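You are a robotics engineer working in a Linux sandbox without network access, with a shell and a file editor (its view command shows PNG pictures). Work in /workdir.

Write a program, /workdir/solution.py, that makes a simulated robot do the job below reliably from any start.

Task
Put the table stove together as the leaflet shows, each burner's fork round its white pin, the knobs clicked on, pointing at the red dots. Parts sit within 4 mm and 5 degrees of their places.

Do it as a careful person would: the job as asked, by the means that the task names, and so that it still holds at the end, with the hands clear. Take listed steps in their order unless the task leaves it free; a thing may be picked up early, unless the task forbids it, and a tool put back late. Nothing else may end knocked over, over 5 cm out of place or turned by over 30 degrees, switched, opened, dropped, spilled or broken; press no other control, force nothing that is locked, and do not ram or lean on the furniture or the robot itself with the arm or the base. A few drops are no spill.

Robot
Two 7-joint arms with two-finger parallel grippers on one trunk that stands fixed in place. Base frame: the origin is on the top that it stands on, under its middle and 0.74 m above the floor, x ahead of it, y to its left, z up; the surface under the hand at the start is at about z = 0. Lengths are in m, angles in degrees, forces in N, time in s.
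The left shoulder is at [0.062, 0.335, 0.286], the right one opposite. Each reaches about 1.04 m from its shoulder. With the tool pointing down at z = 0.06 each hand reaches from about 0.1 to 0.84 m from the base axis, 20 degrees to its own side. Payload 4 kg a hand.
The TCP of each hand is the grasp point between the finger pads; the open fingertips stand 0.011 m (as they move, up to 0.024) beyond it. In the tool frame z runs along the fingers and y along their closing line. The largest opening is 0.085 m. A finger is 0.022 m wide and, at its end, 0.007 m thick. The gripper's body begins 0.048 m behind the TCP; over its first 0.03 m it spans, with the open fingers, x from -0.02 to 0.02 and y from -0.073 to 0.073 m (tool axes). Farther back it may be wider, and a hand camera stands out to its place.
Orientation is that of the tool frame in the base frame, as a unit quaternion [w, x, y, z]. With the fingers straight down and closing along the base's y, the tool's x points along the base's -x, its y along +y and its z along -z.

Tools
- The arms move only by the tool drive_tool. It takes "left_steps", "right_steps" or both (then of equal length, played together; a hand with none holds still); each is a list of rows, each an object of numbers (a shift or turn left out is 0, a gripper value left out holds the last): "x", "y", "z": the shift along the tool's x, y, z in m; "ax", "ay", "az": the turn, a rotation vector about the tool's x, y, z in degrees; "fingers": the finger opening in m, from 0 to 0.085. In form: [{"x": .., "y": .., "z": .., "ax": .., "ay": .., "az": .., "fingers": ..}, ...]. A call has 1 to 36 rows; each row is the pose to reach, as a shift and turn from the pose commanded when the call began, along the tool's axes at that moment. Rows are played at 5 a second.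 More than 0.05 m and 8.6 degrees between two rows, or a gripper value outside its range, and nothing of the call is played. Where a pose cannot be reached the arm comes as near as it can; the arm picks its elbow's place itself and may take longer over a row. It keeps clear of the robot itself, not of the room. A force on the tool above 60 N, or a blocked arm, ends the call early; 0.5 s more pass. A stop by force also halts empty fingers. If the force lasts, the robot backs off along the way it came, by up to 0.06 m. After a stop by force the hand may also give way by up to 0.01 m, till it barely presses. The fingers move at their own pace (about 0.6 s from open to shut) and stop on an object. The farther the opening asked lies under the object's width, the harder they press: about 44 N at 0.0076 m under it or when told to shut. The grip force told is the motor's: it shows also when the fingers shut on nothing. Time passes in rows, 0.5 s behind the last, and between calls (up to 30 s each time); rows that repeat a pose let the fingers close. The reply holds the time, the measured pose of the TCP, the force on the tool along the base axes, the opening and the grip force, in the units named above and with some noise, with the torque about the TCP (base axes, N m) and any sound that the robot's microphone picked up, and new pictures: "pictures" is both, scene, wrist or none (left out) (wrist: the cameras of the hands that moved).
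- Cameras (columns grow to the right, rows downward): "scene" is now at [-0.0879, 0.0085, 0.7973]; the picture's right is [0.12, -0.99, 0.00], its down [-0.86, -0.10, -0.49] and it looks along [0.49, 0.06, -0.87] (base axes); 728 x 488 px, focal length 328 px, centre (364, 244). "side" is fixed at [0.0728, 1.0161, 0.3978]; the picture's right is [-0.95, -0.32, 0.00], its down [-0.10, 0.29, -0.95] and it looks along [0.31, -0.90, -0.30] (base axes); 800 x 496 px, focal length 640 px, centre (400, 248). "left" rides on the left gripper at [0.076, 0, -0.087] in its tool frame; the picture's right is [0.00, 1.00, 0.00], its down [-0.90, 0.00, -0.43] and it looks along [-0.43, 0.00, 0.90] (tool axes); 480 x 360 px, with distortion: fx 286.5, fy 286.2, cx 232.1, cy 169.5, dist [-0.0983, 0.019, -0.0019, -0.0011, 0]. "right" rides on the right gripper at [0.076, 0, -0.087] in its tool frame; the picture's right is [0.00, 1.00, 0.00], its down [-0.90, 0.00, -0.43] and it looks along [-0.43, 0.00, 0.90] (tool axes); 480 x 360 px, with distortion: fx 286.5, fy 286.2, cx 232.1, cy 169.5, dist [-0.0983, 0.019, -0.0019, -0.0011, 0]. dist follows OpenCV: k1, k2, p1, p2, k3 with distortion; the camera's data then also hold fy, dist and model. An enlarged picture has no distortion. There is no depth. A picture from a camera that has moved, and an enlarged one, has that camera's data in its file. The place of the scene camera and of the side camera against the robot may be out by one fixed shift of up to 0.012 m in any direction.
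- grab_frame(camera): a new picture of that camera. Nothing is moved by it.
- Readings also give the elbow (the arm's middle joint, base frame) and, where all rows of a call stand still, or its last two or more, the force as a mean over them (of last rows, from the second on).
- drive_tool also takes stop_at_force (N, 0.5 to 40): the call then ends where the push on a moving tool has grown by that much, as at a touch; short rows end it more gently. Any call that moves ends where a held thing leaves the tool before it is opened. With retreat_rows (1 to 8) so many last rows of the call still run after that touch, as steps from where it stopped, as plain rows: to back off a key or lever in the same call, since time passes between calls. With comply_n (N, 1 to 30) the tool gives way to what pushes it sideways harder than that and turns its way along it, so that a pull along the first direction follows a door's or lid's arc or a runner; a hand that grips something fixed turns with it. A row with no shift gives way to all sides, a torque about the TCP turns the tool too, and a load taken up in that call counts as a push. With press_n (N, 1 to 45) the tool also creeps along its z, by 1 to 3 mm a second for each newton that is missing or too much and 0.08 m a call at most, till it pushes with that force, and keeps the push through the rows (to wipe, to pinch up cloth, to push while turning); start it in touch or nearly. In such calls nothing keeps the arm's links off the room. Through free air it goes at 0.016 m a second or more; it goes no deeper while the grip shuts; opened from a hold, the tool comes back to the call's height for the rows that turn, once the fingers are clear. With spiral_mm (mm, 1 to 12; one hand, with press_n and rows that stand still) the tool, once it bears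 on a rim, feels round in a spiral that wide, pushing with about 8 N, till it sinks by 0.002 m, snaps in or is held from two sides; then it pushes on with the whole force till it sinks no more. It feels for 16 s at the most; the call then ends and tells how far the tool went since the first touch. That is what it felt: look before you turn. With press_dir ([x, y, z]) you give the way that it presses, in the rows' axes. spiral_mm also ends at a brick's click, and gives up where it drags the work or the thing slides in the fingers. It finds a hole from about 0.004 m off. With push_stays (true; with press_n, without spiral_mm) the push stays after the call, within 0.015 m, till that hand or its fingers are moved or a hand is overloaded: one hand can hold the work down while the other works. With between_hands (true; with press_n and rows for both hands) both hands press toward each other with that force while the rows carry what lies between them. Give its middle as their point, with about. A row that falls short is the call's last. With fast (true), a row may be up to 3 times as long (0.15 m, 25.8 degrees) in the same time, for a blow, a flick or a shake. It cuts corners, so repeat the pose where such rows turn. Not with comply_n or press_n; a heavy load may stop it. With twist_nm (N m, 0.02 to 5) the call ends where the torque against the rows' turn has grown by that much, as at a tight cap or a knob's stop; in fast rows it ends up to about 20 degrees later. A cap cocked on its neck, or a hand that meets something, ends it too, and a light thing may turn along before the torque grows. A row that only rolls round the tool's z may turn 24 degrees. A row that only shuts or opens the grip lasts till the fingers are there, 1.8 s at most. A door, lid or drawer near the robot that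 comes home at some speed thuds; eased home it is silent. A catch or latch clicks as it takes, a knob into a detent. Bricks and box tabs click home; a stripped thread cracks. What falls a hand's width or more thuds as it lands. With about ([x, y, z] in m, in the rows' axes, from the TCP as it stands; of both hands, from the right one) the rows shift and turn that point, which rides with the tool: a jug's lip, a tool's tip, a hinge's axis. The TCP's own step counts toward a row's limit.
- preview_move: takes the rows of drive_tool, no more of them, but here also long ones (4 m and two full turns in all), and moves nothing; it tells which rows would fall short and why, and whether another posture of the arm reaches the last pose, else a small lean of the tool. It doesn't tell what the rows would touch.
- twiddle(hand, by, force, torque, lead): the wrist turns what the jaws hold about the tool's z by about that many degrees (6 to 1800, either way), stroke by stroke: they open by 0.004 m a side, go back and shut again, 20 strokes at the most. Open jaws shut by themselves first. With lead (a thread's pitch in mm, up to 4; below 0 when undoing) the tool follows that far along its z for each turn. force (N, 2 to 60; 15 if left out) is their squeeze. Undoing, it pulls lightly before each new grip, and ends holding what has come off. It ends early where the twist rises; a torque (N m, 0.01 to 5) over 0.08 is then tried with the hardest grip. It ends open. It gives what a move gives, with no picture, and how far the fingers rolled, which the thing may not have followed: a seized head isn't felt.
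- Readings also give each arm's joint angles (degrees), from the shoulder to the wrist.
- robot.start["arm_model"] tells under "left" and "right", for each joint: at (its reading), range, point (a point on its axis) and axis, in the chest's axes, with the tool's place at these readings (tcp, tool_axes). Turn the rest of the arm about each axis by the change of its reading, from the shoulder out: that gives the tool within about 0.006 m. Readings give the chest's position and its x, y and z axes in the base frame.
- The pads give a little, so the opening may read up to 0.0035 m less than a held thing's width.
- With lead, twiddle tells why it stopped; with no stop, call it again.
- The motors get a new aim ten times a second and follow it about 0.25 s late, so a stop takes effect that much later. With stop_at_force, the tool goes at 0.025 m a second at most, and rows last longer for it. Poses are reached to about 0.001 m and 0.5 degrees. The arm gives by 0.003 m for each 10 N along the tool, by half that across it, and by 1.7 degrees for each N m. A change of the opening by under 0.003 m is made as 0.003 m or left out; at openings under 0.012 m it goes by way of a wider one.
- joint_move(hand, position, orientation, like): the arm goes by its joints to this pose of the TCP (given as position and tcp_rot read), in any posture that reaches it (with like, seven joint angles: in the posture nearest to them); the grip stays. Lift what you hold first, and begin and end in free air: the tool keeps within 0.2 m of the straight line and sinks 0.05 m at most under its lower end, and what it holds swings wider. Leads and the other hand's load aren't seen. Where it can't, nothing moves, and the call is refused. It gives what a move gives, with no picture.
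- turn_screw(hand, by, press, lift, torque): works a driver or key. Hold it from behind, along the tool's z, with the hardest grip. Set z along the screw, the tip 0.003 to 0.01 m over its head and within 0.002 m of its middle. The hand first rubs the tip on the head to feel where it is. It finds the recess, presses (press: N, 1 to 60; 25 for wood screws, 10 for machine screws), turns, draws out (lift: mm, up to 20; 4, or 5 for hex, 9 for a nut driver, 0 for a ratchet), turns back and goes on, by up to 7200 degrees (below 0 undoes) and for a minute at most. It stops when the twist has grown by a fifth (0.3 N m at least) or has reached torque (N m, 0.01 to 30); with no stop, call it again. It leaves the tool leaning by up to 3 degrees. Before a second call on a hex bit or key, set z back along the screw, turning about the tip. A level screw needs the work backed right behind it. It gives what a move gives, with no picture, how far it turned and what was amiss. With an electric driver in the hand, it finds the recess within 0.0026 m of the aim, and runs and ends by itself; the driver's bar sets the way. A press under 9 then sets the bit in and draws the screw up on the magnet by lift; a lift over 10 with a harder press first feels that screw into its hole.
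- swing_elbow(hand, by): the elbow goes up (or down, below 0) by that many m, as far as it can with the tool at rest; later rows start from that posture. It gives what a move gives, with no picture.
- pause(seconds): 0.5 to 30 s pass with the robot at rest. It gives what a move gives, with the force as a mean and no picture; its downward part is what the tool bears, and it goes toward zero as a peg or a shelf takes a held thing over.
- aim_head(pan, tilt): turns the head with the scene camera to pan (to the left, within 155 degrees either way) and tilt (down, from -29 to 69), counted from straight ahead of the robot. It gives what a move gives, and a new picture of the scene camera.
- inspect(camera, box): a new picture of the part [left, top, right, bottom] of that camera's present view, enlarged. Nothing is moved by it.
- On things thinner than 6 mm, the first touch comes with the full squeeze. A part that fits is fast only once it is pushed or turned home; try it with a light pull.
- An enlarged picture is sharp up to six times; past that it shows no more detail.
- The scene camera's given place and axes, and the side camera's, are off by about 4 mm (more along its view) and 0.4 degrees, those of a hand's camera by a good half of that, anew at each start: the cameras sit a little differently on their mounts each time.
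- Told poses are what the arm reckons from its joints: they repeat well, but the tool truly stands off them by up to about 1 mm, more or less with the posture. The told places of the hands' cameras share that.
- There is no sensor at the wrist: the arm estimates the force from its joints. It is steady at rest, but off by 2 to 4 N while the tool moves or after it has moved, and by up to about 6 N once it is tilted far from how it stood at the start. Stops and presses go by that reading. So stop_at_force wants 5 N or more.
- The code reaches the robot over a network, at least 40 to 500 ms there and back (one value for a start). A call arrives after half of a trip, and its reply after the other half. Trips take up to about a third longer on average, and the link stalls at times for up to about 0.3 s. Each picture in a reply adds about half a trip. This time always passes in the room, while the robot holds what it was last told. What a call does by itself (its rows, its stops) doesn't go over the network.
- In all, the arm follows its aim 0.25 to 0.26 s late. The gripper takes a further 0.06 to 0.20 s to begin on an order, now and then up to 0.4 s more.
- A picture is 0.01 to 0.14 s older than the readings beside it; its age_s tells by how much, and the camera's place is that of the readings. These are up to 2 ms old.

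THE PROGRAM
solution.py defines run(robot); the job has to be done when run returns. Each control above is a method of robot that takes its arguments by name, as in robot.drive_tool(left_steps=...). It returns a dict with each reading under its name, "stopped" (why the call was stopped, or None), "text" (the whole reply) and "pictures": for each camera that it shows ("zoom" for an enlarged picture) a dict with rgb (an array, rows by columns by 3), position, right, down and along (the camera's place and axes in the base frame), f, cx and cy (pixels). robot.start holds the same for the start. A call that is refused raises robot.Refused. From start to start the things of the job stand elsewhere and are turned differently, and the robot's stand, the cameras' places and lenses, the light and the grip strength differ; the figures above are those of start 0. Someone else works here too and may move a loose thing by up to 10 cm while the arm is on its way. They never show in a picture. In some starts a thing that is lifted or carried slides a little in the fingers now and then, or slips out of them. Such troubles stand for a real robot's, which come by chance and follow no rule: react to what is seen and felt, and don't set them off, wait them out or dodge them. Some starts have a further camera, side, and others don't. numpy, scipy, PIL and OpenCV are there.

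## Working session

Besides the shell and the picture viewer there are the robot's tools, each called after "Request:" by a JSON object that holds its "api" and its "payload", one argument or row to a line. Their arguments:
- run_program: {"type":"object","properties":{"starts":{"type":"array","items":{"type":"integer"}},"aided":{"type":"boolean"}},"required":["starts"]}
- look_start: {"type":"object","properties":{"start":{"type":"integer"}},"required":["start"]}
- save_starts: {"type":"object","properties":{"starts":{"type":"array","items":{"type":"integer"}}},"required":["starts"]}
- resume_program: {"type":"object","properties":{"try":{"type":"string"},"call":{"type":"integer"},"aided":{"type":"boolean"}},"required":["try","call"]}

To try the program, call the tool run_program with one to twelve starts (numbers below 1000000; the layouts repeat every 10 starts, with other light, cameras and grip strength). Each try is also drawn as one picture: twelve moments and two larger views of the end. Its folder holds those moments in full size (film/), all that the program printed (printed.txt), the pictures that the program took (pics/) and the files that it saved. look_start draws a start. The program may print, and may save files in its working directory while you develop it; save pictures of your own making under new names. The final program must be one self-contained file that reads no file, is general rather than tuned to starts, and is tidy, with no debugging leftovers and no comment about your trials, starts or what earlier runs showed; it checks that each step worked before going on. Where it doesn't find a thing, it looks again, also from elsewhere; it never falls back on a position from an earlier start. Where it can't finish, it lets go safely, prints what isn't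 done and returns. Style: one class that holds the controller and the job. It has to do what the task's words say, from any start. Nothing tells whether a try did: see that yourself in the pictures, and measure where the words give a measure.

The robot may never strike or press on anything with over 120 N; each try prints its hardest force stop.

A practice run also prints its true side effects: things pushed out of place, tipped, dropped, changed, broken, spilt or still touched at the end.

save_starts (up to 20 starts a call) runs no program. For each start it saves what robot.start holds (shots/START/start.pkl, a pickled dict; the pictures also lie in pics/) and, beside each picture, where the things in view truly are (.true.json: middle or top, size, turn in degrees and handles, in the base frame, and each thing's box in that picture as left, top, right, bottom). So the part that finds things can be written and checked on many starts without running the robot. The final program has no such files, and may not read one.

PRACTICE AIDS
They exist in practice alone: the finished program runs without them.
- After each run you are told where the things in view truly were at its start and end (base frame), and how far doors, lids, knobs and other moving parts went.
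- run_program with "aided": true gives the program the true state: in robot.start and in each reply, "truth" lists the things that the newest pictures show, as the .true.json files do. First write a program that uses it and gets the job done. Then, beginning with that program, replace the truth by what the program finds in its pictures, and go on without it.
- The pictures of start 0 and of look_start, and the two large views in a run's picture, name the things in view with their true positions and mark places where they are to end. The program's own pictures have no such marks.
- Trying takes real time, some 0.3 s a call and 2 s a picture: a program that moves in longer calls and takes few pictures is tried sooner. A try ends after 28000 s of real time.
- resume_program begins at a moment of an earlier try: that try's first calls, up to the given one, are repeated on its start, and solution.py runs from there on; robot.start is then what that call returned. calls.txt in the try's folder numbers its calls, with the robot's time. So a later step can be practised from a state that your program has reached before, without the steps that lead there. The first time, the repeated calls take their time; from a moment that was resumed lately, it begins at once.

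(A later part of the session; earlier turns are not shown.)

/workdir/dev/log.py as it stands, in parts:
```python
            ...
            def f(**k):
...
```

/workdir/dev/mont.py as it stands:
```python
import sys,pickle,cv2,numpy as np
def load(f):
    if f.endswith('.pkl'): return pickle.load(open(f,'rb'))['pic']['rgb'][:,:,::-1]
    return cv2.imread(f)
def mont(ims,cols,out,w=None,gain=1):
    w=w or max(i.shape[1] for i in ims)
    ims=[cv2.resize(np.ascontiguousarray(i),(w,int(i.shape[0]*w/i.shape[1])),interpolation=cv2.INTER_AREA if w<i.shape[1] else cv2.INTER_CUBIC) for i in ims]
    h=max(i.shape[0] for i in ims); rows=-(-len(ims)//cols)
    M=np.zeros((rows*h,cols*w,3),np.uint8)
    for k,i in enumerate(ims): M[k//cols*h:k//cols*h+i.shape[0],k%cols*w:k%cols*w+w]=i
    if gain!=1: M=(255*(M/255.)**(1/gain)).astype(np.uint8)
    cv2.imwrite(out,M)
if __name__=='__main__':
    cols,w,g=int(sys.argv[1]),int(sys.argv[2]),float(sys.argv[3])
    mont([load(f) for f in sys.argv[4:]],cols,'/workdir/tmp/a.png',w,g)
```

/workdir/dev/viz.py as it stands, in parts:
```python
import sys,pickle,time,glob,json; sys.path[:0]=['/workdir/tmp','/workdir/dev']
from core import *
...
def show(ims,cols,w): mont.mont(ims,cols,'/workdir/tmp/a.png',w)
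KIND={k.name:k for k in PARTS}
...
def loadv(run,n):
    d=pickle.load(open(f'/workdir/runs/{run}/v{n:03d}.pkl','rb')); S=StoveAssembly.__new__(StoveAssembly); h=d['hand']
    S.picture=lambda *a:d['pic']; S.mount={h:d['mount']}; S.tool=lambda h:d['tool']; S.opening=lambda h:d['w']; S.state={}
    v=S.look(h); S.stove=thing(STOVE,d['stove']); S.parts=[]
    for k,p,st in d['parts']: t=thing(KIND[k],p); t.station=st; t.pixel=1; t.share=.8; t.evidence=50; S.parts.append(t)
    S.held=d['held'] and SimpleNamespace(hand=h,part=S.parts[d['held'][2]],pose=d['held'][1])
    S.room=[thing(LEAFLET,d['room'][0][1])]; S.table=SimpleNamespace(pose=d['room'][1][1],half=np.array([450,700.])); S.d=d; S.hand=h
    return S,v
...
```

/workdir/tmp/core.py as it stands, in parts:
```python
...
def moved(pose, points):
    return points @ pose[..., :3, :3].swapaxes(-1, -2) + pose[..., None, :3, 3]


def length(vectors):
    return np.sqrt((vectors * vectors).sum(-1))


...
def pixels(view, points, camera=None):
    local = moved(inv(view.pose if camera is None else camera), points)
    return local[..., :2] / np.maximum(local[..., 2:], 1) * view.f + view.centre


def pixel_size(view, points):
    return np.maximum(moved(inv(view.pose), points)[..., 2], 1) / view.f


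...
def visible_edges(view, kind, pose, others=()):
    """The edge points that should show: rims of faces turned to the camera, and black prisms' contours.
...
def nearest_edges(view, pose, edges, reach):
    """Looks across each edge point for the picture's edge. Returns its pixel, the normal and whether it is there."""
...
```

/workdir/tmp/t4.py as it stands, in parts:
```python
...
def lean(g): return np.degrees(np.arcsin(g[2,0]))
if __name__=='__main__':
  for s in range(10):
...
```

Request:
{"api": "run_program", "payload": {
  "starts": [10,11,12,13,14,15],
  "aided": true
}}

```text
start 10: the program ran to its end; ended at 738 s after 380 calls; force stops 0; side effects: stove small cap was dropped, not set down; stove small crown was dropped, not set down; stove large cap was dropped, not set down; picture: runs/014_start10/film.png
truly, at the start (base frame, m): table stove middle [0.329, -0.001, 0.057], turned 6.0 degrees; drip pan middle [0.231, 0.308, 0.008], turned -85.0 degrees; large burner middle [0.277, 0.467, 0.016], turned 70.0 degrees; large flame ring middle [0.225, 0.195, 0.01], turned 0.0 degrees; large burner cap middle [0.654, 0.468, 0.008], turned 35.0 degrees; pan support middle [0.458, 0.378, 0.037], turned -94.0 degrees; knob ring middle [0.406, 0.2, 0.005], turned -119.0 degrees; drip pan middle [0.281, -0.242, 0.008], turned -83.0 degrees; small burner middle [0.316, -0.397, 0.016], turned 77.0 degrees; small flame ring middle [0.164, -0.405, 0.01], turned -90.0 degrees; small burner cap middle [0.574, -0.46, 0.008], turned -75.0 degrees; pan support middle [0.582, -0.305, 0.037], turned 3.0 degrees; knob ring middle [0.402, -0.315, 0.005], turned -83.0 degrees; gas knob middle [0.195, 0.47, 0.014], turned -130.0 degrees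; gas knob middle [0.39, -0.452, 0.014], turned 48.0 degrees; leaflet middle [0.685, 0.049, 0.133], turned -92.0 degrees
truly, at the end (base frame, m): table stove middle [0.329, -0.001, 0.057], turned 6.0 degrees; drip pan middle [0.408, 0.043, 0.078], turned -80.0 degrees; large burner middle [0.225, 0.028, 0.092], turned 7.0 degrees; large flame ring middle [0.187, 0.006, 0.102], turned -102.0 degrees; large burner cap middle [0.609, 0.522, 0.008], turned 88.0 degrees; pan support middle [0.458, 0.378, 0.037], turned -94.0 degrees; knob ring middle [0.398, 0.227, 0.005], turned -20.0 degrees; drip pan middle [0.223, 0.022, 0.078], turned -106.0 degrees; small burner middle [0.407, 0.049, 0.092], turned 6.0 degrees; small flame ring middle [0.282, -0.349, 0.01], turned -62.0 degrees; small burner cap middle [0.645, -0.556, 0.008], turned -118.0 degrees; pan support middle [0.582, -0.305, 0.037], turned 3.0 degrees; knob ring middle [0.338, 0.011, 0.085], turned -52.0 degrees; gas knob middle [0.316, 0.426, 0.012], turned 72.0 degrees; gas knob middle [0.574, -0.545, 0.014], turned -95.0 degrees
real 445 pics 86

start 11: the program ran to its end; ended at 884 s after 448 calls; force stops 0; side effects: stove large bezel on the floor; picture: runs/014_start11/film.png
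truly, at the start (base frame, m): table stove middle [0.347, -0.265, 0.057], turned -87.0 degrees; drip pan middle [0.286, 0.056, 0.008], turned -81.0 degrees; large burner middle [0.187, 0.191, 0.016], turned 63.0 degrees; large flame ring middle [0.382, 0.255, 0.01], turned 45.0 degrees; large burner cap middle [0.278, 0.335, 0.008], turned -89.0 degrees; pan support middle [0.478, 0.077, 0.037], turned 26.0 degrees; knob ring middle [0.389, 0.345, 0.005], turned 83.0 degrees; drip pan middle [0.167, -0.585, 0.008], turned -12.0 degrees; small burner middle [0.3, -0.595, 0.016], turned -174.0 degrees; small flame ring middle [0.217, -0.72, 0.01], turned -168.0 degrees; small burner cap middle [0.465, -0.793, 0.008], turned -72.0 degrees; pan support middle [0.502, -0.597, 0.037], turned -26.0 degrees; knob ring middle [0.646, -0.699, 0.005], turned 90.0 degrees; gas knob middle [0.292, 0.222, 0.014], turned -59.0 degrees; gas knob middle [0.314, -0.74, 0.014], turned 25.0 degrees; leaflet middle [0.704, -0.205, 0.133], turned -88.0 degrees
truly, at the end (base frame, m): table stove middle [0.347, -0.265, 0.057], turned -87.0 degrees; drip pan middle [0.376, -0.162, 0.078], turned -109.0 degrees; large burner middle [0.401, -0.199, 0.089], turned -120.0 degrees; large flame ring middle [0.465, -0.302, 0.08], turned -131.0 degrees; large burner cap middle [0.524, -0.241, 0.008], turned -176.0 degrees; pan support middle [0.499, -0.046, 0.068], turned -9.0 degrees; knob ring middle [0.26, 0.51, -0.735], turned -112.0 degrees; drip pan middle [0.385, -0.347, 0.078], turned 94.0 degrees; small burner middle [0.134, -0.096, 0.015], turned 33.0 degrees; small flame ring middle [0.26, -0.729, 0.01], turned 103.0 degrees; small burner cap middle [0.501, -0.12, 0.008], turned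 -29.0 degrees; pan support middle [0.37, -0.306, 0.107], turned -82.0 degrees; knob ring middle [0.348, -0.132, 0.086], turned -83.0 degrees; gas knob middle [0.436, 0.318, 0.012], turned 45.0 degrees; gas knob middle [0.213, -0.873, 0.012], turned -168.0 degrees
real 515 pics 101

start 12: the program ran to its end; ended at 719 s after 370 calls; force stops 0; side effects: none; picture: runs/014_start12/film.png
truly, at the start (base frame, m): table stove middle [0.318, -0.049, 0.057], turned -180.0 degrees; drip pan middle [0.223, 0.314, 0.008], turned -25.0 degrees; large burner middle [0.206, 0.486, 0.016], turned -155.0 degrees; large flame ring middle [0.459, 0.39, 0.01], turned 69.0 degrees; large burner cap middle [0.635, 0.355, 0.008], turned 147.0 degrees; pan support middle [0.484, 0.194, 0.037], turned 103.0 degrees; knob ring middle [0.65, 0.537, 0.005], turned 147.0 degrees; drip pan middle [0.197, -0.288, 0.008], turned 86.0 degrees; small burner middle [0.126, -0.439, 0.016], turned 160.0 degrees; small flame ring middle [0.424, -0.498, 0.01], turned 118.0 degrees; small burner cap middle [0.405, -0.427, 0.008], turned 90.0 degrees; pan support middle [0.494, -0.301, 0.037], turned -93.0 degrees; knob ring middle [0.646, -0.475, 0.005], turned -76.0 degrees; gas knob middle [0.435, 0.545, 0.014], turned 32.0 degrees; gas knob middle [0.322, -0.412, 0.014], turned -111.0 degrees; leaflet middle [0.705, -0.027, 0.133], turned -89.0 degrees
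truly, at the end (base frame, m): table stove middle [0.318, -0.049, 0.057], turned -180.0 degrees; drip pan middle [0.234, -0.084, 0.078], turned -8.0 degrees; large burner middle [0.27, -0.139, 0.099], turned 20.0 degrees; large flame ring middle [0.374, 0.041, 0.08], turned -48.0 degrees; large burner cap middle [0.689, 0.438, 0.008], turned 161.0 degrees; pan support middle [0.484, 0.194, 0.037], turned 103.0 degrees; knob ring middle [0.661, 0.535, 0.005], turned -56.0 degrees; drip pan middle [0.42, -0.083, 0.078], turned 87.0 degrees; small burner middle [0.37, 0.042, 0.097], turned 74.0 degrees; small flame ring middle [0.443, -0.478, 0.01], turned 123.0 degrees; small burner cap middle [0.409, -0.43, 0.008], turned 92.0 degrees; pan support middle [0.437, -0.366, 0.037], turned 123.0 degrees; knob ring middle [0.731, -0.495, 0.005], turned -76.0 degrees; gas knob middle [0.416, 0.667, 0.012], turned -161.0 degrees; gas knob middle [0.43, -0.04, 0.093], turned -17.0 degrees
real 446 pics 81

start 13: the program ran to its end; ended at 765 s after 382 calls; force stops 0; side effects: stove small support was dropped, not set down; stove large cap was dropped, not set down; stove large burner was dropped, not set down; picture: runs/014_start13/film.png
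truly, at the start (base frame, m): table stove middle [0.356, -0.26, 0.057], turned -90.0 degrees; drip pan middle [0.198, 0.03, 0.008], turned -97.0 degrees; large burner middle [0.218, 0.158, 0.016], turned -158.0 degrees; large flame ring middle [0.415, 0.345, 0.01], turned 133.0 degrees; large burner cap middle [0.17, 0.302, 0.008], turned 100.0 degrees; pan support middle [0.501, 0.041, 0.037], turned -10.0 degrees; knob ring middle [0.35, 0.053, 0.005], turned -147.0 degrees; drip pan middle [0.29, -0.55, 0.008], turned -90.0 degrees; small burner middle [0.102, -0.595, 0.016], turned 159.0 degrees; small flame ring middle [0.16, -0.391, 0.01], turned 150.0 degrees; small burner cap middle [0.358, -0.777, 0.008], turned 149.0 degrees; pan support middle [0.452, -0.555, 0.037], turned -92.0 degrees; knob ring middle [0.509, -0.716, 0.005], turned 92.0 degrees; gas knob middle [0.305, 0.334, 0.014], turned -93.0 degrees; gas knob middle [0.226, -0.72, 0.014], turned -6.0 degrees; leaflet middle [0.706, -0.351, 0.133], turned -90.0 degrees
truly, at the end (base frame, m): table stove middle [0.356, -0.26, 0.057], turned -90.0 degrees; drip pan middle [0.389, -0.159, 0.078], turned -142.0 degrees; large burner middle [0.258, 0.122, 0.016], turned 67.0 degrees; large flame ring middle [0.399, 0.398, 0.01], turned -104.0 degrees; large burner cap middle [0.255, 0.374, 0.008], turned 179.0 degrees; pan support middle [0.501, 0.041, 0.037], turned -10.0 degrees; knob ring middle [0.347, 0.067, 0.005], turned -148.0 degrees; drip pan middle [0.392, -0.344, 0.078], turned -45.0 degrees; small burner middle [0.608, -0.242, 0.016], turned -90.0 degrees; small flame ring middle [0.348, -0.175, 0.086], turned 122.0 degrees; small burner cap middle [0.357, -0.271, 0.082], turned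 -79.0 degrees; pan support middle [0.593, -0.396, 0.057], turned -130.0 degrees; knob ring middle [0.51, -0.734, 0.005], turned -166.0 degrees; gas knob middle [0.414, -0.38, 0.088], turned -68.0 degrees; gas knob middle [0.248, -0.784, 0.014], turned -27.0 degrees
real 433 pics 86

start 14: the program ran to its end; ended at 795 s after 388 calls; force stops 0; side effects: stove small support was dropped, not set down; stove small burner was dropped, not set down; stove small crown was dropped, not set down; stove small cap was dropped, not set down; stove large cap was dropped, not set down; picture: runs/014_start14/film.png
truly, at the start (base frame, m): table stove middle [0.334, 0.036, 0.057], turned -25.0 degrees; drip pan middle [0.262, 0.338, 0.008], turned -100.0 degrees; large burner middle [0.146, 0.478, 0.016], turned 36.0 degrees; large flame ring middle [0.57, 0.563, 0.01], turned 7.0 degrees; large burner cap middle [0.292, 0.479, 0.008], turned 160.0 degrees; pan support middle [0.474, 0.363, 0.037], turned -76.0 degrees; knob ring middle [0.441, 0.638, 0.005], turned 5.0 degrees; drip pan middle [0.216, -0.259, 0.008], turned -88.0 degrees; small burner middle [0.25, -0.397, 0.016], turned -56.0 degrees; small flame ring middle [0.553, -0.502, 0.01], turned -7.0 degrees; small burner cap middle [0.623, -0.319, 0.008], turned 44.0 degrees; pan support middle [0.466, -0.31, 0.037], turned 0.0 degrees; knob ring middle [0.614, -0.419, 0.005], turned 31.0 degrees; gas knob middle [0.205, 0.566, 0.014], turned 77.0 degrees; gas knob middle [0.182, -0.499, 0.014], turned 135.0 degrees; leaflet middle [0.683, -0.008, 0.133], turned -89.0 degrees
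truly, at the end (base frame, m): table stove middle [0.334, 0.036, 0.057], turned -25.0 degrees; drip pan middle [0.258, 0.111, 0.078], turned -51.0 degrees; large burner middle [0.413, -0.069, 0.086], turned -155.0 degrees; large flame ring middle [0.631, 0.488, 0.01], turned 15.0 degrees; large burner cap middle [0.294, 0.403, 0.008], turned 138.0 degrees; pan support middle [0.474, 0.363, 0.037], turned -76.0 degrees; knob ring middle [0.444, 0.672, 0.005], turned -134.0 degrees; drip pan middle [0.424, 0.032, 0.078], turned -86.0 degrees; small burner middle [0.217, 0.114, 0.088], turned -29.0 degrees; small flame ring middle [0.454, 0.005, 0.084], turned -3.0 degrees; small burner cap middle [0.72, -0.463, 0.008], turned 14.0 degrees; pan support middle [0.449, 0.151, 0.068], turned 69.0 degrees; knob ring middle [0.668, -0.445, 0.005], turned -5.0 degrees; gas knob middle [0.234, 0.037, 0.084], turned 45.0 degrees; gas knob middle [0.203, 0.018, 0.086], turned 0.0 degrees
real 450 pics 85

start 15: the program ran to its end; ended at 928 s after 429 calls; force stops 0; side effects: stove large cap was dropped, not set down; stove small support was dropped, not set down; stove small pan was dropped, not set down; stove large crown was dropped, not set down; picture: runs/014_start15/film.png
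truly, at the start (base frame, m): table stove middle [0.302, 0.043, 0.057], turned 175.0 degrees; drip pan middle [0.211, 0.324, 0.008], turned 6.0 degrees; large burner middle [0.114, 0.523, 0.016], turned -135.0 degrees; large flame ring middle [0.366, 0.504, 0.01], turned -104.0 degrees; large burner cap middle [0.645, 0.424, 0.008], turned 118.0 degrees; pan support middle [0.465, 0.337, 0.037], turned -102.0 degrees; knob ring middle [0.587, 0.605, 0.005], turned -151.0 degrees; drip pan middle [0.291, -0.232, 0.008], turned -149.0 degrees; small burner middle [0.202, -0.371, 0.016], turned -56.0 degrees; small flame ring middle [0.376, -0.385, 0.01], turned 135.0 degrees; small burner cap middle [0.481, -0.461, 0.008], turned 150.0 degrees; pan support middle [0.527, -0.287, 0.037], turned -68.0 degrees; knob ring middle [0.204, -0.462, 0.005], turned 15.0 degrees; gas knob middle [0.248, 0.527, 0.014], turned -101.0 degrees; gas knob middle [0.33, -0.477, 0.014], turned 33.0 degrees; leaflet middle [0.677, 0.083, 0.133], turned -93.0 degrees
truly, at the end (base frame, m): table stove middle [0.302, 0.043, 0.057], turned 175.0 degrees; drip pan middle [0.275, 0.241, 0.008], turned -2.0 degrees; large burner middle [0.282, -0.013, 0.086], turned -100.0 degrees; large flame ring middle [0.357, 0.566, 0.01], turned -9.0 degrees; large burner cap middle [0.649, 0.37, 0.008], turned 154.0 degrees; pan support middle [0.465, 0.337, 0.037], turned -102.0 degrees; knob ring middle [0.553, 0.596, 0.005], turned 144.0 degrees; drip pan middle [0.293, -0.365, 0.008], turned -55.0 degrees; small burner middle [0.386, 0.115, 0.085], turned -20.0 degrees; small flame ring middle [0.296, -0.057, 0.086], turned 157.0 degrees; small burner cap middle [0.27, 0.074, 0.078], turned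 -141.0 degrees; pan support middle [0.55, -0.328, 0.037], turned -77.0 degrees; knob ring middle [0.338, -0.026, 0.075], turned -129.0 degrees; gas knob middle [0.411, 0.097, 0.088], turned 33.0 degrees; gas knob middle [0.25, -0.437, 0.014], turned 50.0 degrees
real 482 pics 89
```

```bash
cd /workdir; grep -h -E "DROP|real slip" runs/014_start*/log.txt | sed -E 's/^ *[0-9]+ c[0-9]+ +//; s/array//; s/DROP //; s/ +/ /g' | awk '{print NR-1": "$0}' | cut -c1-110
```

```text
0: large flame ring [199. 1. 80.] pics 42 44 (([-12., 5., 102.]), -102.0, 53)
1: knob ring [341. 8. 80.] pics 48 50 (([-3., 3., 85.]), -52.0, 27)
2: small burner cap [ 593. -442. 0.] pics 54 56 (([ 52., -114., 8.]), -118.0, 0)
3: knob ring [402. 218. 0.] pics 60 62 (([-4., 9., 5.]), -20.0, 0)
4: small flame ring [ 241. -288. 0.] pics 66 68 (([ 41., -61., 10.]), -62.0, 0)
5: gas knob [ 389. -516. 0.] pics 72 74 (([185., -29., 14.]), -95.0, 180)
6: large burner cap [589. 506. 0.] pics 78 80 (([20., 16., 8.]), 88.0, 0)
7: gas knob [220. 503. 0.] pics 84 86 (([ 96., -77., 12.]), 72.0, 122)
8: large burner cap [ 422. -243. 80.] pics 33 35 (([102., 2., 8.]), -176.0, 180)
9: gas knob [ 320. -802. 0.] pics 39 41 (([-108., -71., 12.]), -168.0, 122)
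10: small burner [ 198. -145. 0.] pics 45 47 (([-64., 49., 15.]), 33.0, 60)
11: gas knob [340. 253. 0.] pics 51 53 (([94., 68., 12.]), 49.0, 122)
12: knob ring [ 355. -119. 80.] pics 57 59 (([ -6., -13., 86.]), -83.0, 16)
13: large flame ring [ 448. -272. 80.] pics 63 65 (([ 17., -30., 80.]), -131.0, 0)
14: pan support [ 409. -285. 80.] pics 69 71 (([-39., -20., 107.]), -82.0, 0)
15: small burner cap [ 454. -211. 80.] pics 75 77 (([47., 91., 8.]), -29.0, 0)
16: pan support [463. -34. 0.] pics 81 83 (([ 36., -12., 68.]), -9.0, 29)
17: small flame ring [ 257. -760. 0.] pics 87 89 (([ 3., 31., 10.]), 103.0, 0)
18: large burner [ 369. -191. 80.] pics 93 95 (([32., -8., 89.]), -120.0, 12)
19: knob ring [432. 356. 0.] pics 99 101 (([ -84., -488., 86.]), -83.0, 15)
20: large flame ring [367. 44. 0.] pics 29 31 (([ 5., -2., 80.]), -46.0, 0)
21: gas knob [441. -86. 0.] pics 37 39 (([-11., 46., 93.]), -18.0, 80)
22: large burner [ 249. -131. 0.] pics 43 45 (([ 9., -12., 96.]), -146.0, 92)
23: pan support [ 305. -162. 0.] pics 49 51 (([ 132., -204., 37.]), 123.0, 180)
24: real slip
25: small flame ring [ 423. -498. 0.] pics 55 57 (([20., 20., 10.]), 123.0, 0)
26: knob ring [668. 529. 0.] pics 61 63 (([-7., 6., 5.]), -56.0, 0)
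27: gas knob [394. 630. 0.] pics 67 69 (([22., 37., 12.]), -161.0, 122)
28: small burner [399. 13. 0.] pics 73 75 (([-29., 29., 97.]), 74.0, 53)
29: large burner cap [649. 391. 0.] pics 79 81 (([40., 47., 8.]), 161.0, 0)
30: large burner cap [215. 311. 0.] pics 28 30 (([40., 63., 8.]), 179.0, 180)
31: small burner [ 444. -287. 0.] pics 34 36 (([157., 44., 20.]), -89.0, 23)
32: large burner [288. 136. 0.] pics 40 42 (([-30., -14., 16.]), 67.0, 33)
33: pan support [ 458. -256. 0.] pics 48 50 (([ 135., -140., 57.]), -130.0, 154)
34: large flame ring [365. 296. 0.] pics 54 56 (([ 34., 102., 10.]), -104.0, 180)
35: knob ring [ 519. -738. 0.] pics 60 62 (([-9., 4., 5.]), -166.0, 0)
36: small flame ring [ 342. -133. 0.] pics 66 68 (([ 6., -42., 86.]), 122.0, 9)
37: knob ring [337. 69. 0.] pics 72 74 (([10., -2., 5.]), -148.0, 0)
38: gas knob [ 417. -372. 0.] pics 78 80 (([-3., -8., 88.]), -68.0, 5)
39: small burner cap [ 345. -298. 0.] pics 84 86 (([12., 27., 82.]), -79.0, 19)
40: large burner [443. -29. 80.] pics 27 29 (([-30., -40., 86.]), -155.0, 0)
41: large burner cap [263. 442. 0.] pics 33 35 (([ 31., -39., 8.]), 138.0, 0)
42: pan support [351. 92. 80.] pics 39 41 (([97., 59., 68.]), 69.0, 29)
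43: knob ring [ 676. -416. 0.] pics 45 47 (([2., 3., 5.]), 11.0, 0)
44: small burner [208. 75. 80.] pics 51 53 (([ 9., 38., 88.]), -29.0, 39)
45: small flame ring [392. 60. 80.] pics 57 59 (([ 62., -55., 84.]), -3.0, 7)
46: gas knob [209. 59. 80.] pics 63 65 (([ -5., -41., 86.]), 0.0, 97)
47: gas knob [222. 45. 80.] pics 71 73 (([12., -8., 84.]), 45.0, 172)
48: small burner cap [ 679. -324. 0.] pics 77 79 (([ 41., -139., 8.]), 14.0, 180)
49: knob ring [394. 699. 0.] pics 83 85 (([ 50., -27., 5.]), -134.0, 180)
50: large burner [271. -47. 80.] pics 15 17 (([ 9., 23., 86.]), -97.0, 47)
51: gas knob [ 220. -422. 0.] pics 21 23 (([ 31., -13., 14.]), 50.0, 0)
52: drip pan [ 338. -336. 0.] pics 27 29 (([-45., -29., 8.]), -55.0, 0)
53: pan support [ 540. -242. 0.] pics 33 35 (([ 10., -86., 37.]), -77.0, 0)
54: small flame ring [319. -78. 80.] pics 39 41 (([-22., 20., 86.]), 157.0, 159)
55: small burner [402. 103. 80.] pics 45 47 (([-15., 10., 85.]), -24.0, 60)
56: gas knob [422. 35. 80.] pics 51 53 (([-11., 62., 88.]), 33.0, 157)
57: knob ring [368. -18. 80.] pics 57 59 (([-30., -8., 75.]), -129.0, 0)
58: real slip
59: drip pan [224. 245. 0.] pics 63 65 (([51., -4., 8.]), -2.0, 0)
60: large flame ring [362. 608. 0.] pics 69 71 (([ -4., -42., 10.]), -9.0, 0)
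61: small burner cap [284. 66. 80.] pics 75 77 (([-14., 8., 78.]), -141.0, 0)
62: large burner cap [616. 386. 0.] pics 81 83 (([ 33., -16., 8.]), 154.0, 0)
63: knob ring [545. 610. 0.] pics 87 89 (([ 8., -14., 5.]), 144.0, 180)
```

```bash
cd /workdir && cat > dev/dr.py <<'EOF'
import sys; sys.path.insert(0,'/workdir/dev')
from viz import *
DROPS=[(f.split('/')[-2],pickle.load(open(f,'rb'))) for f in sorted(glob.glob('/workdir/runs/014_start*/drop*.pkl'))]
def load(i):
    run,d=DROPS[i]; L=[loadv(run,n) for n in d['pics']]; return L[0][0],[v for _,v in L],d
def crop(v,P,half,size=300,things=(),others=()):
    px=pixel_size(v,P[None])[0]; k=size/(2*half/px); c=pixels(v,P[None])[0]
    M=np.array([[k,0,size/2-k*c[0]],[0,k,size/2-k*c[1]]]); im=255*(v.rgb[:,:,::-1]/255.)**(1/1.3); im[v.free==0]=im[v.free==0]*.6+np.array([0,0,70])
    im=cv2.warpAffine(im.astype(np.uint8),M,(size,size),flags=cv2.INTER_CUBIC)
    for t in things:
        e=visible_edges(v,t.kind,t.pose,others)
        if not len(e.points): continue
        u=pixels(v,moved(t.pose,e.points)); sl=max(.55/e.pixel,1); s,_,th=nearest_edges(v,t.pose,e,sl); ok=th&(length(s-u)<sl)
        for p,o in zip(u@M[:,:2].T+M[:,2],ok): cv2.circle(im,(int(round(p[0])),int(round(p[1]))),1,(255,0,255) if o else (0,255,255),-1)
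    return im
if __name__=='__main__':
    ims=[]
    for i in map(int,sys.argv[1:]):
        S,V,d=load(i); P=1000*np.array(d['truth']['centre'])
        for v in (V+V)[:3]:
            ims.append(crop(v,P,KIND[d['kind']].radius*1.3+12,220)); cv2.putText(ims[-1],f"{i} t{d['truth']['tilt']}",(3,14),0,.5,(255,255,255),1)
    show(ims,6,220)
EOF
python3 - <<'EOF'
import sys; sys.path.insert(0,'/workdir/dev')
from dr import *
print([(i,d['kind'],d['truth']['tilt'],int(d['truth']['centre'][2]>.06)) for i,(r,d) in enumerate(DROPS) if d['truth']['tilt'] or d['truth']['centre'][2]>.06])
EOF
python3 dev/dr.py 0 5 7 8 9 10 22 31 33 47 48 53
```

```text
[(0, 'large flame ring', 53, 1), (1, 'knob ring', 27, 1), (5, 'gas knob', 180, 0), (7, 'gas knob', 122, 0), (8, 'large burner cap', 180, 0), (9, 'gas knob', 122, 0), (10, 'small burner', 60, 0), (11, 'gas knob', 122, 0), (12, 'knob ring', 16, 1), (13, 'large flame ring', 0, 1), (14, 'pan support', 0, 1), (16, 'pan support', 29, 1), (18, 'large burner', 12, 1), (19, 'knob ring', 15, 1), (20, 'large flame ring', 0, 1), (21, 'gas knob', 80, 1), (22, 'large burner', 92, 1), (23, 'pan support', 180, 0), (26, 'gas knob', 122, 0), (27, 'small burner', 53, 1), (29, 'large burner cap', 180, 0), (30, 'small burner', 23, 0), (31, 'large burner', 33, 0), (32, 'pan support', 154, 0), (33, 'large flame ring', 180, 0), (35, 'small flame ring', 9, 1), (37, 'gas knob', 5, 1), (38, 'small burner cap', 19, 1), (39, 'large burner', 0, 1), (41, 'pan support', 29, 1), (43, 'small burner', 39, 1), (44, 'small flame ring', 7, 1), (45, 'gas knob', 97, 1), (46, 'gas knob', 172, 1), (47, 'small burner cap', 180, 0), (48, 'knob ring', 180, 0), (49, 'large burner', 47, 1), (53, 'small flame ring', 159, 1), (54, 'small burner', 60, 1), (55, 'gas knob', 157, 1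), (56, 'knob ring', 0, 1), (59, 'small burner cap', 0, 1), (61, 'knob ring', 180, 0)]
```

View /workdir/tmp/a.png

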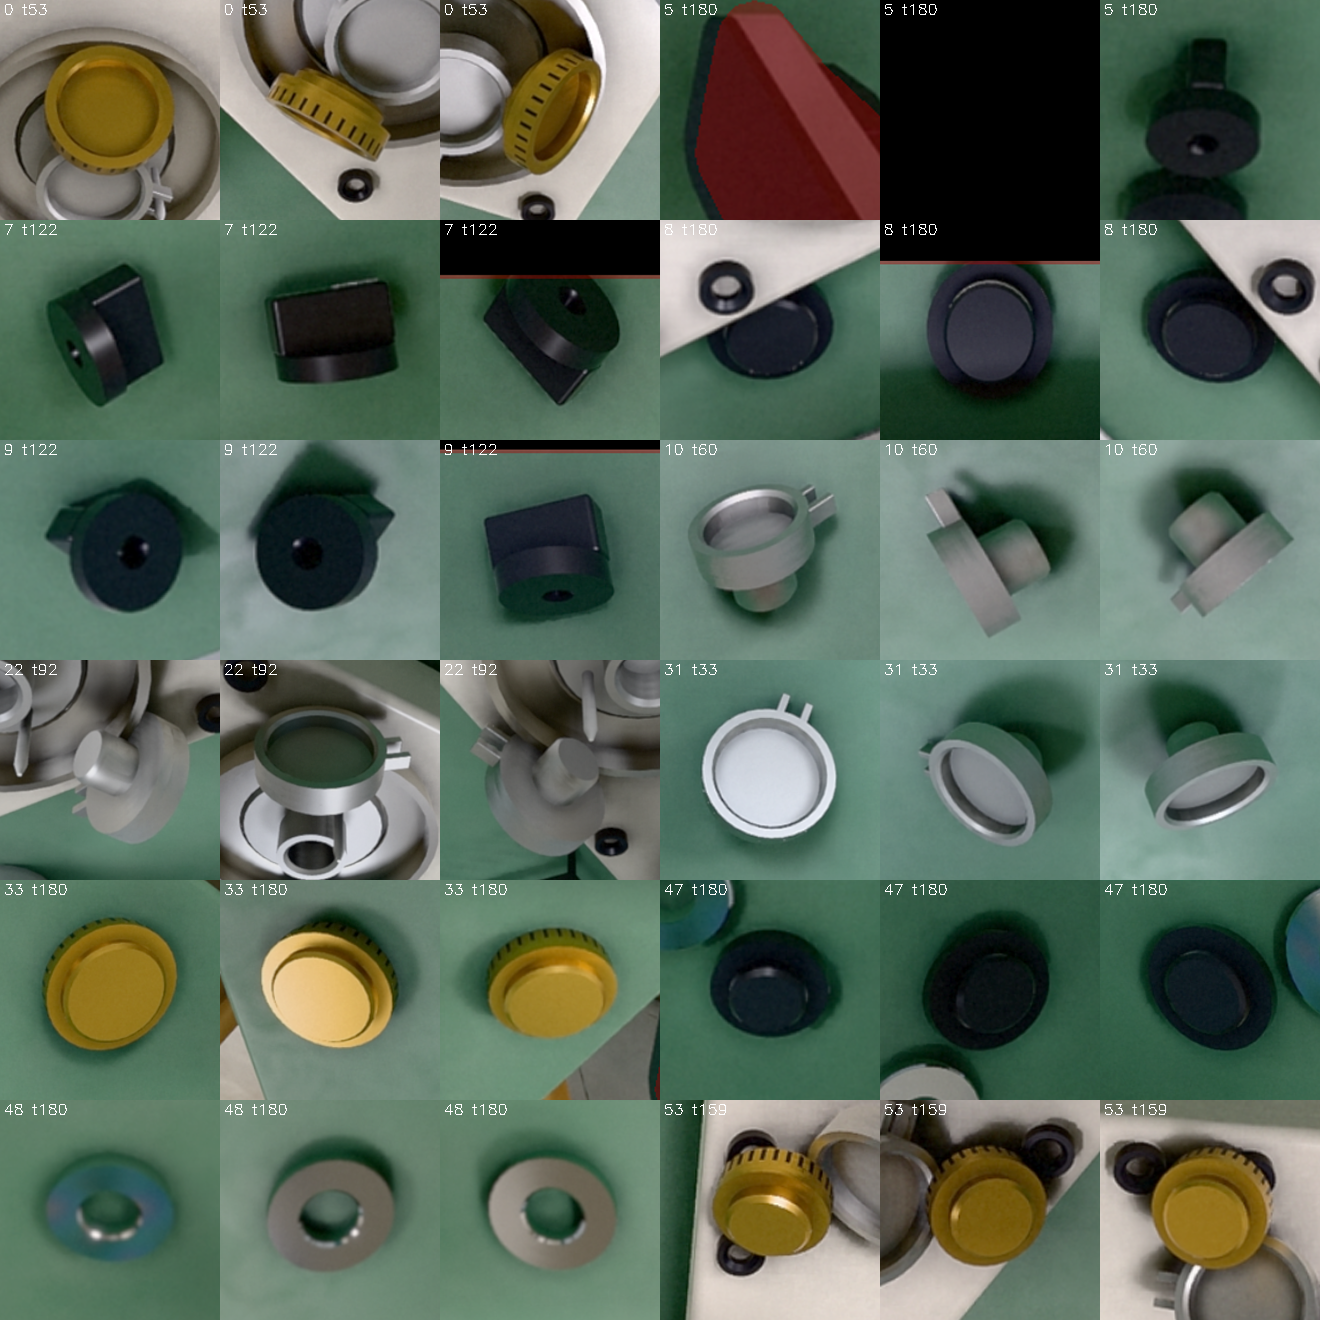

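```bash
cd /workdir && python3 - <<'EOF'
import sys; sys.path.insert(0,'/workdir/dev')
from dr import *
ims=[]
for i in (3,25,34,36,48,61,1,12):
    S,V,d=load(i); P=1000*np.array(d['truth']['centre'])
    for v in (V+V)[:3]:
        ims.append(crop(v,P,32,220)); cv2.putText(ims[-1],f"{i} t{d['truth']['tilt']}",(3,14),0,.5,(255,255,255),1)
for i in (2,6,28,29):
    S,V,d=load(i); P=1000*np.array(d['truth']['centre'])
    for v in (V+V)[:3]:
        ims.append(crop(v,P,38,220)); cv2.putText(ims[-1],f"{i} t{d['truth']['tilt']}",(3,14),0,.5,(255,255,255),1)
show(ims,6,220)
print({d['kind']:d['truth']['size'] for r,d in DROPS})
EOF
```

```text
{'large flame ring': [0.054, 0.054, 0.019], 'knob ring': [0.048, 0.048, 0.009], 'small burner cap': [0.044, 0.044, 0.016], 'small flame ring': [0.042, 0.042, 0.019], 'gas knob': [0.036, 0.036, 0.027], 'large burner cap': [0.056, 0.056, 0.016], 'small burner': [0.042, 0.053, 0.031], 'pan support': [0.151, 0.151, 0.074], 'large burner': [0.054, 0.065, 0.031], 'drip pan': [0.13, 0.13, 0.016]}
```

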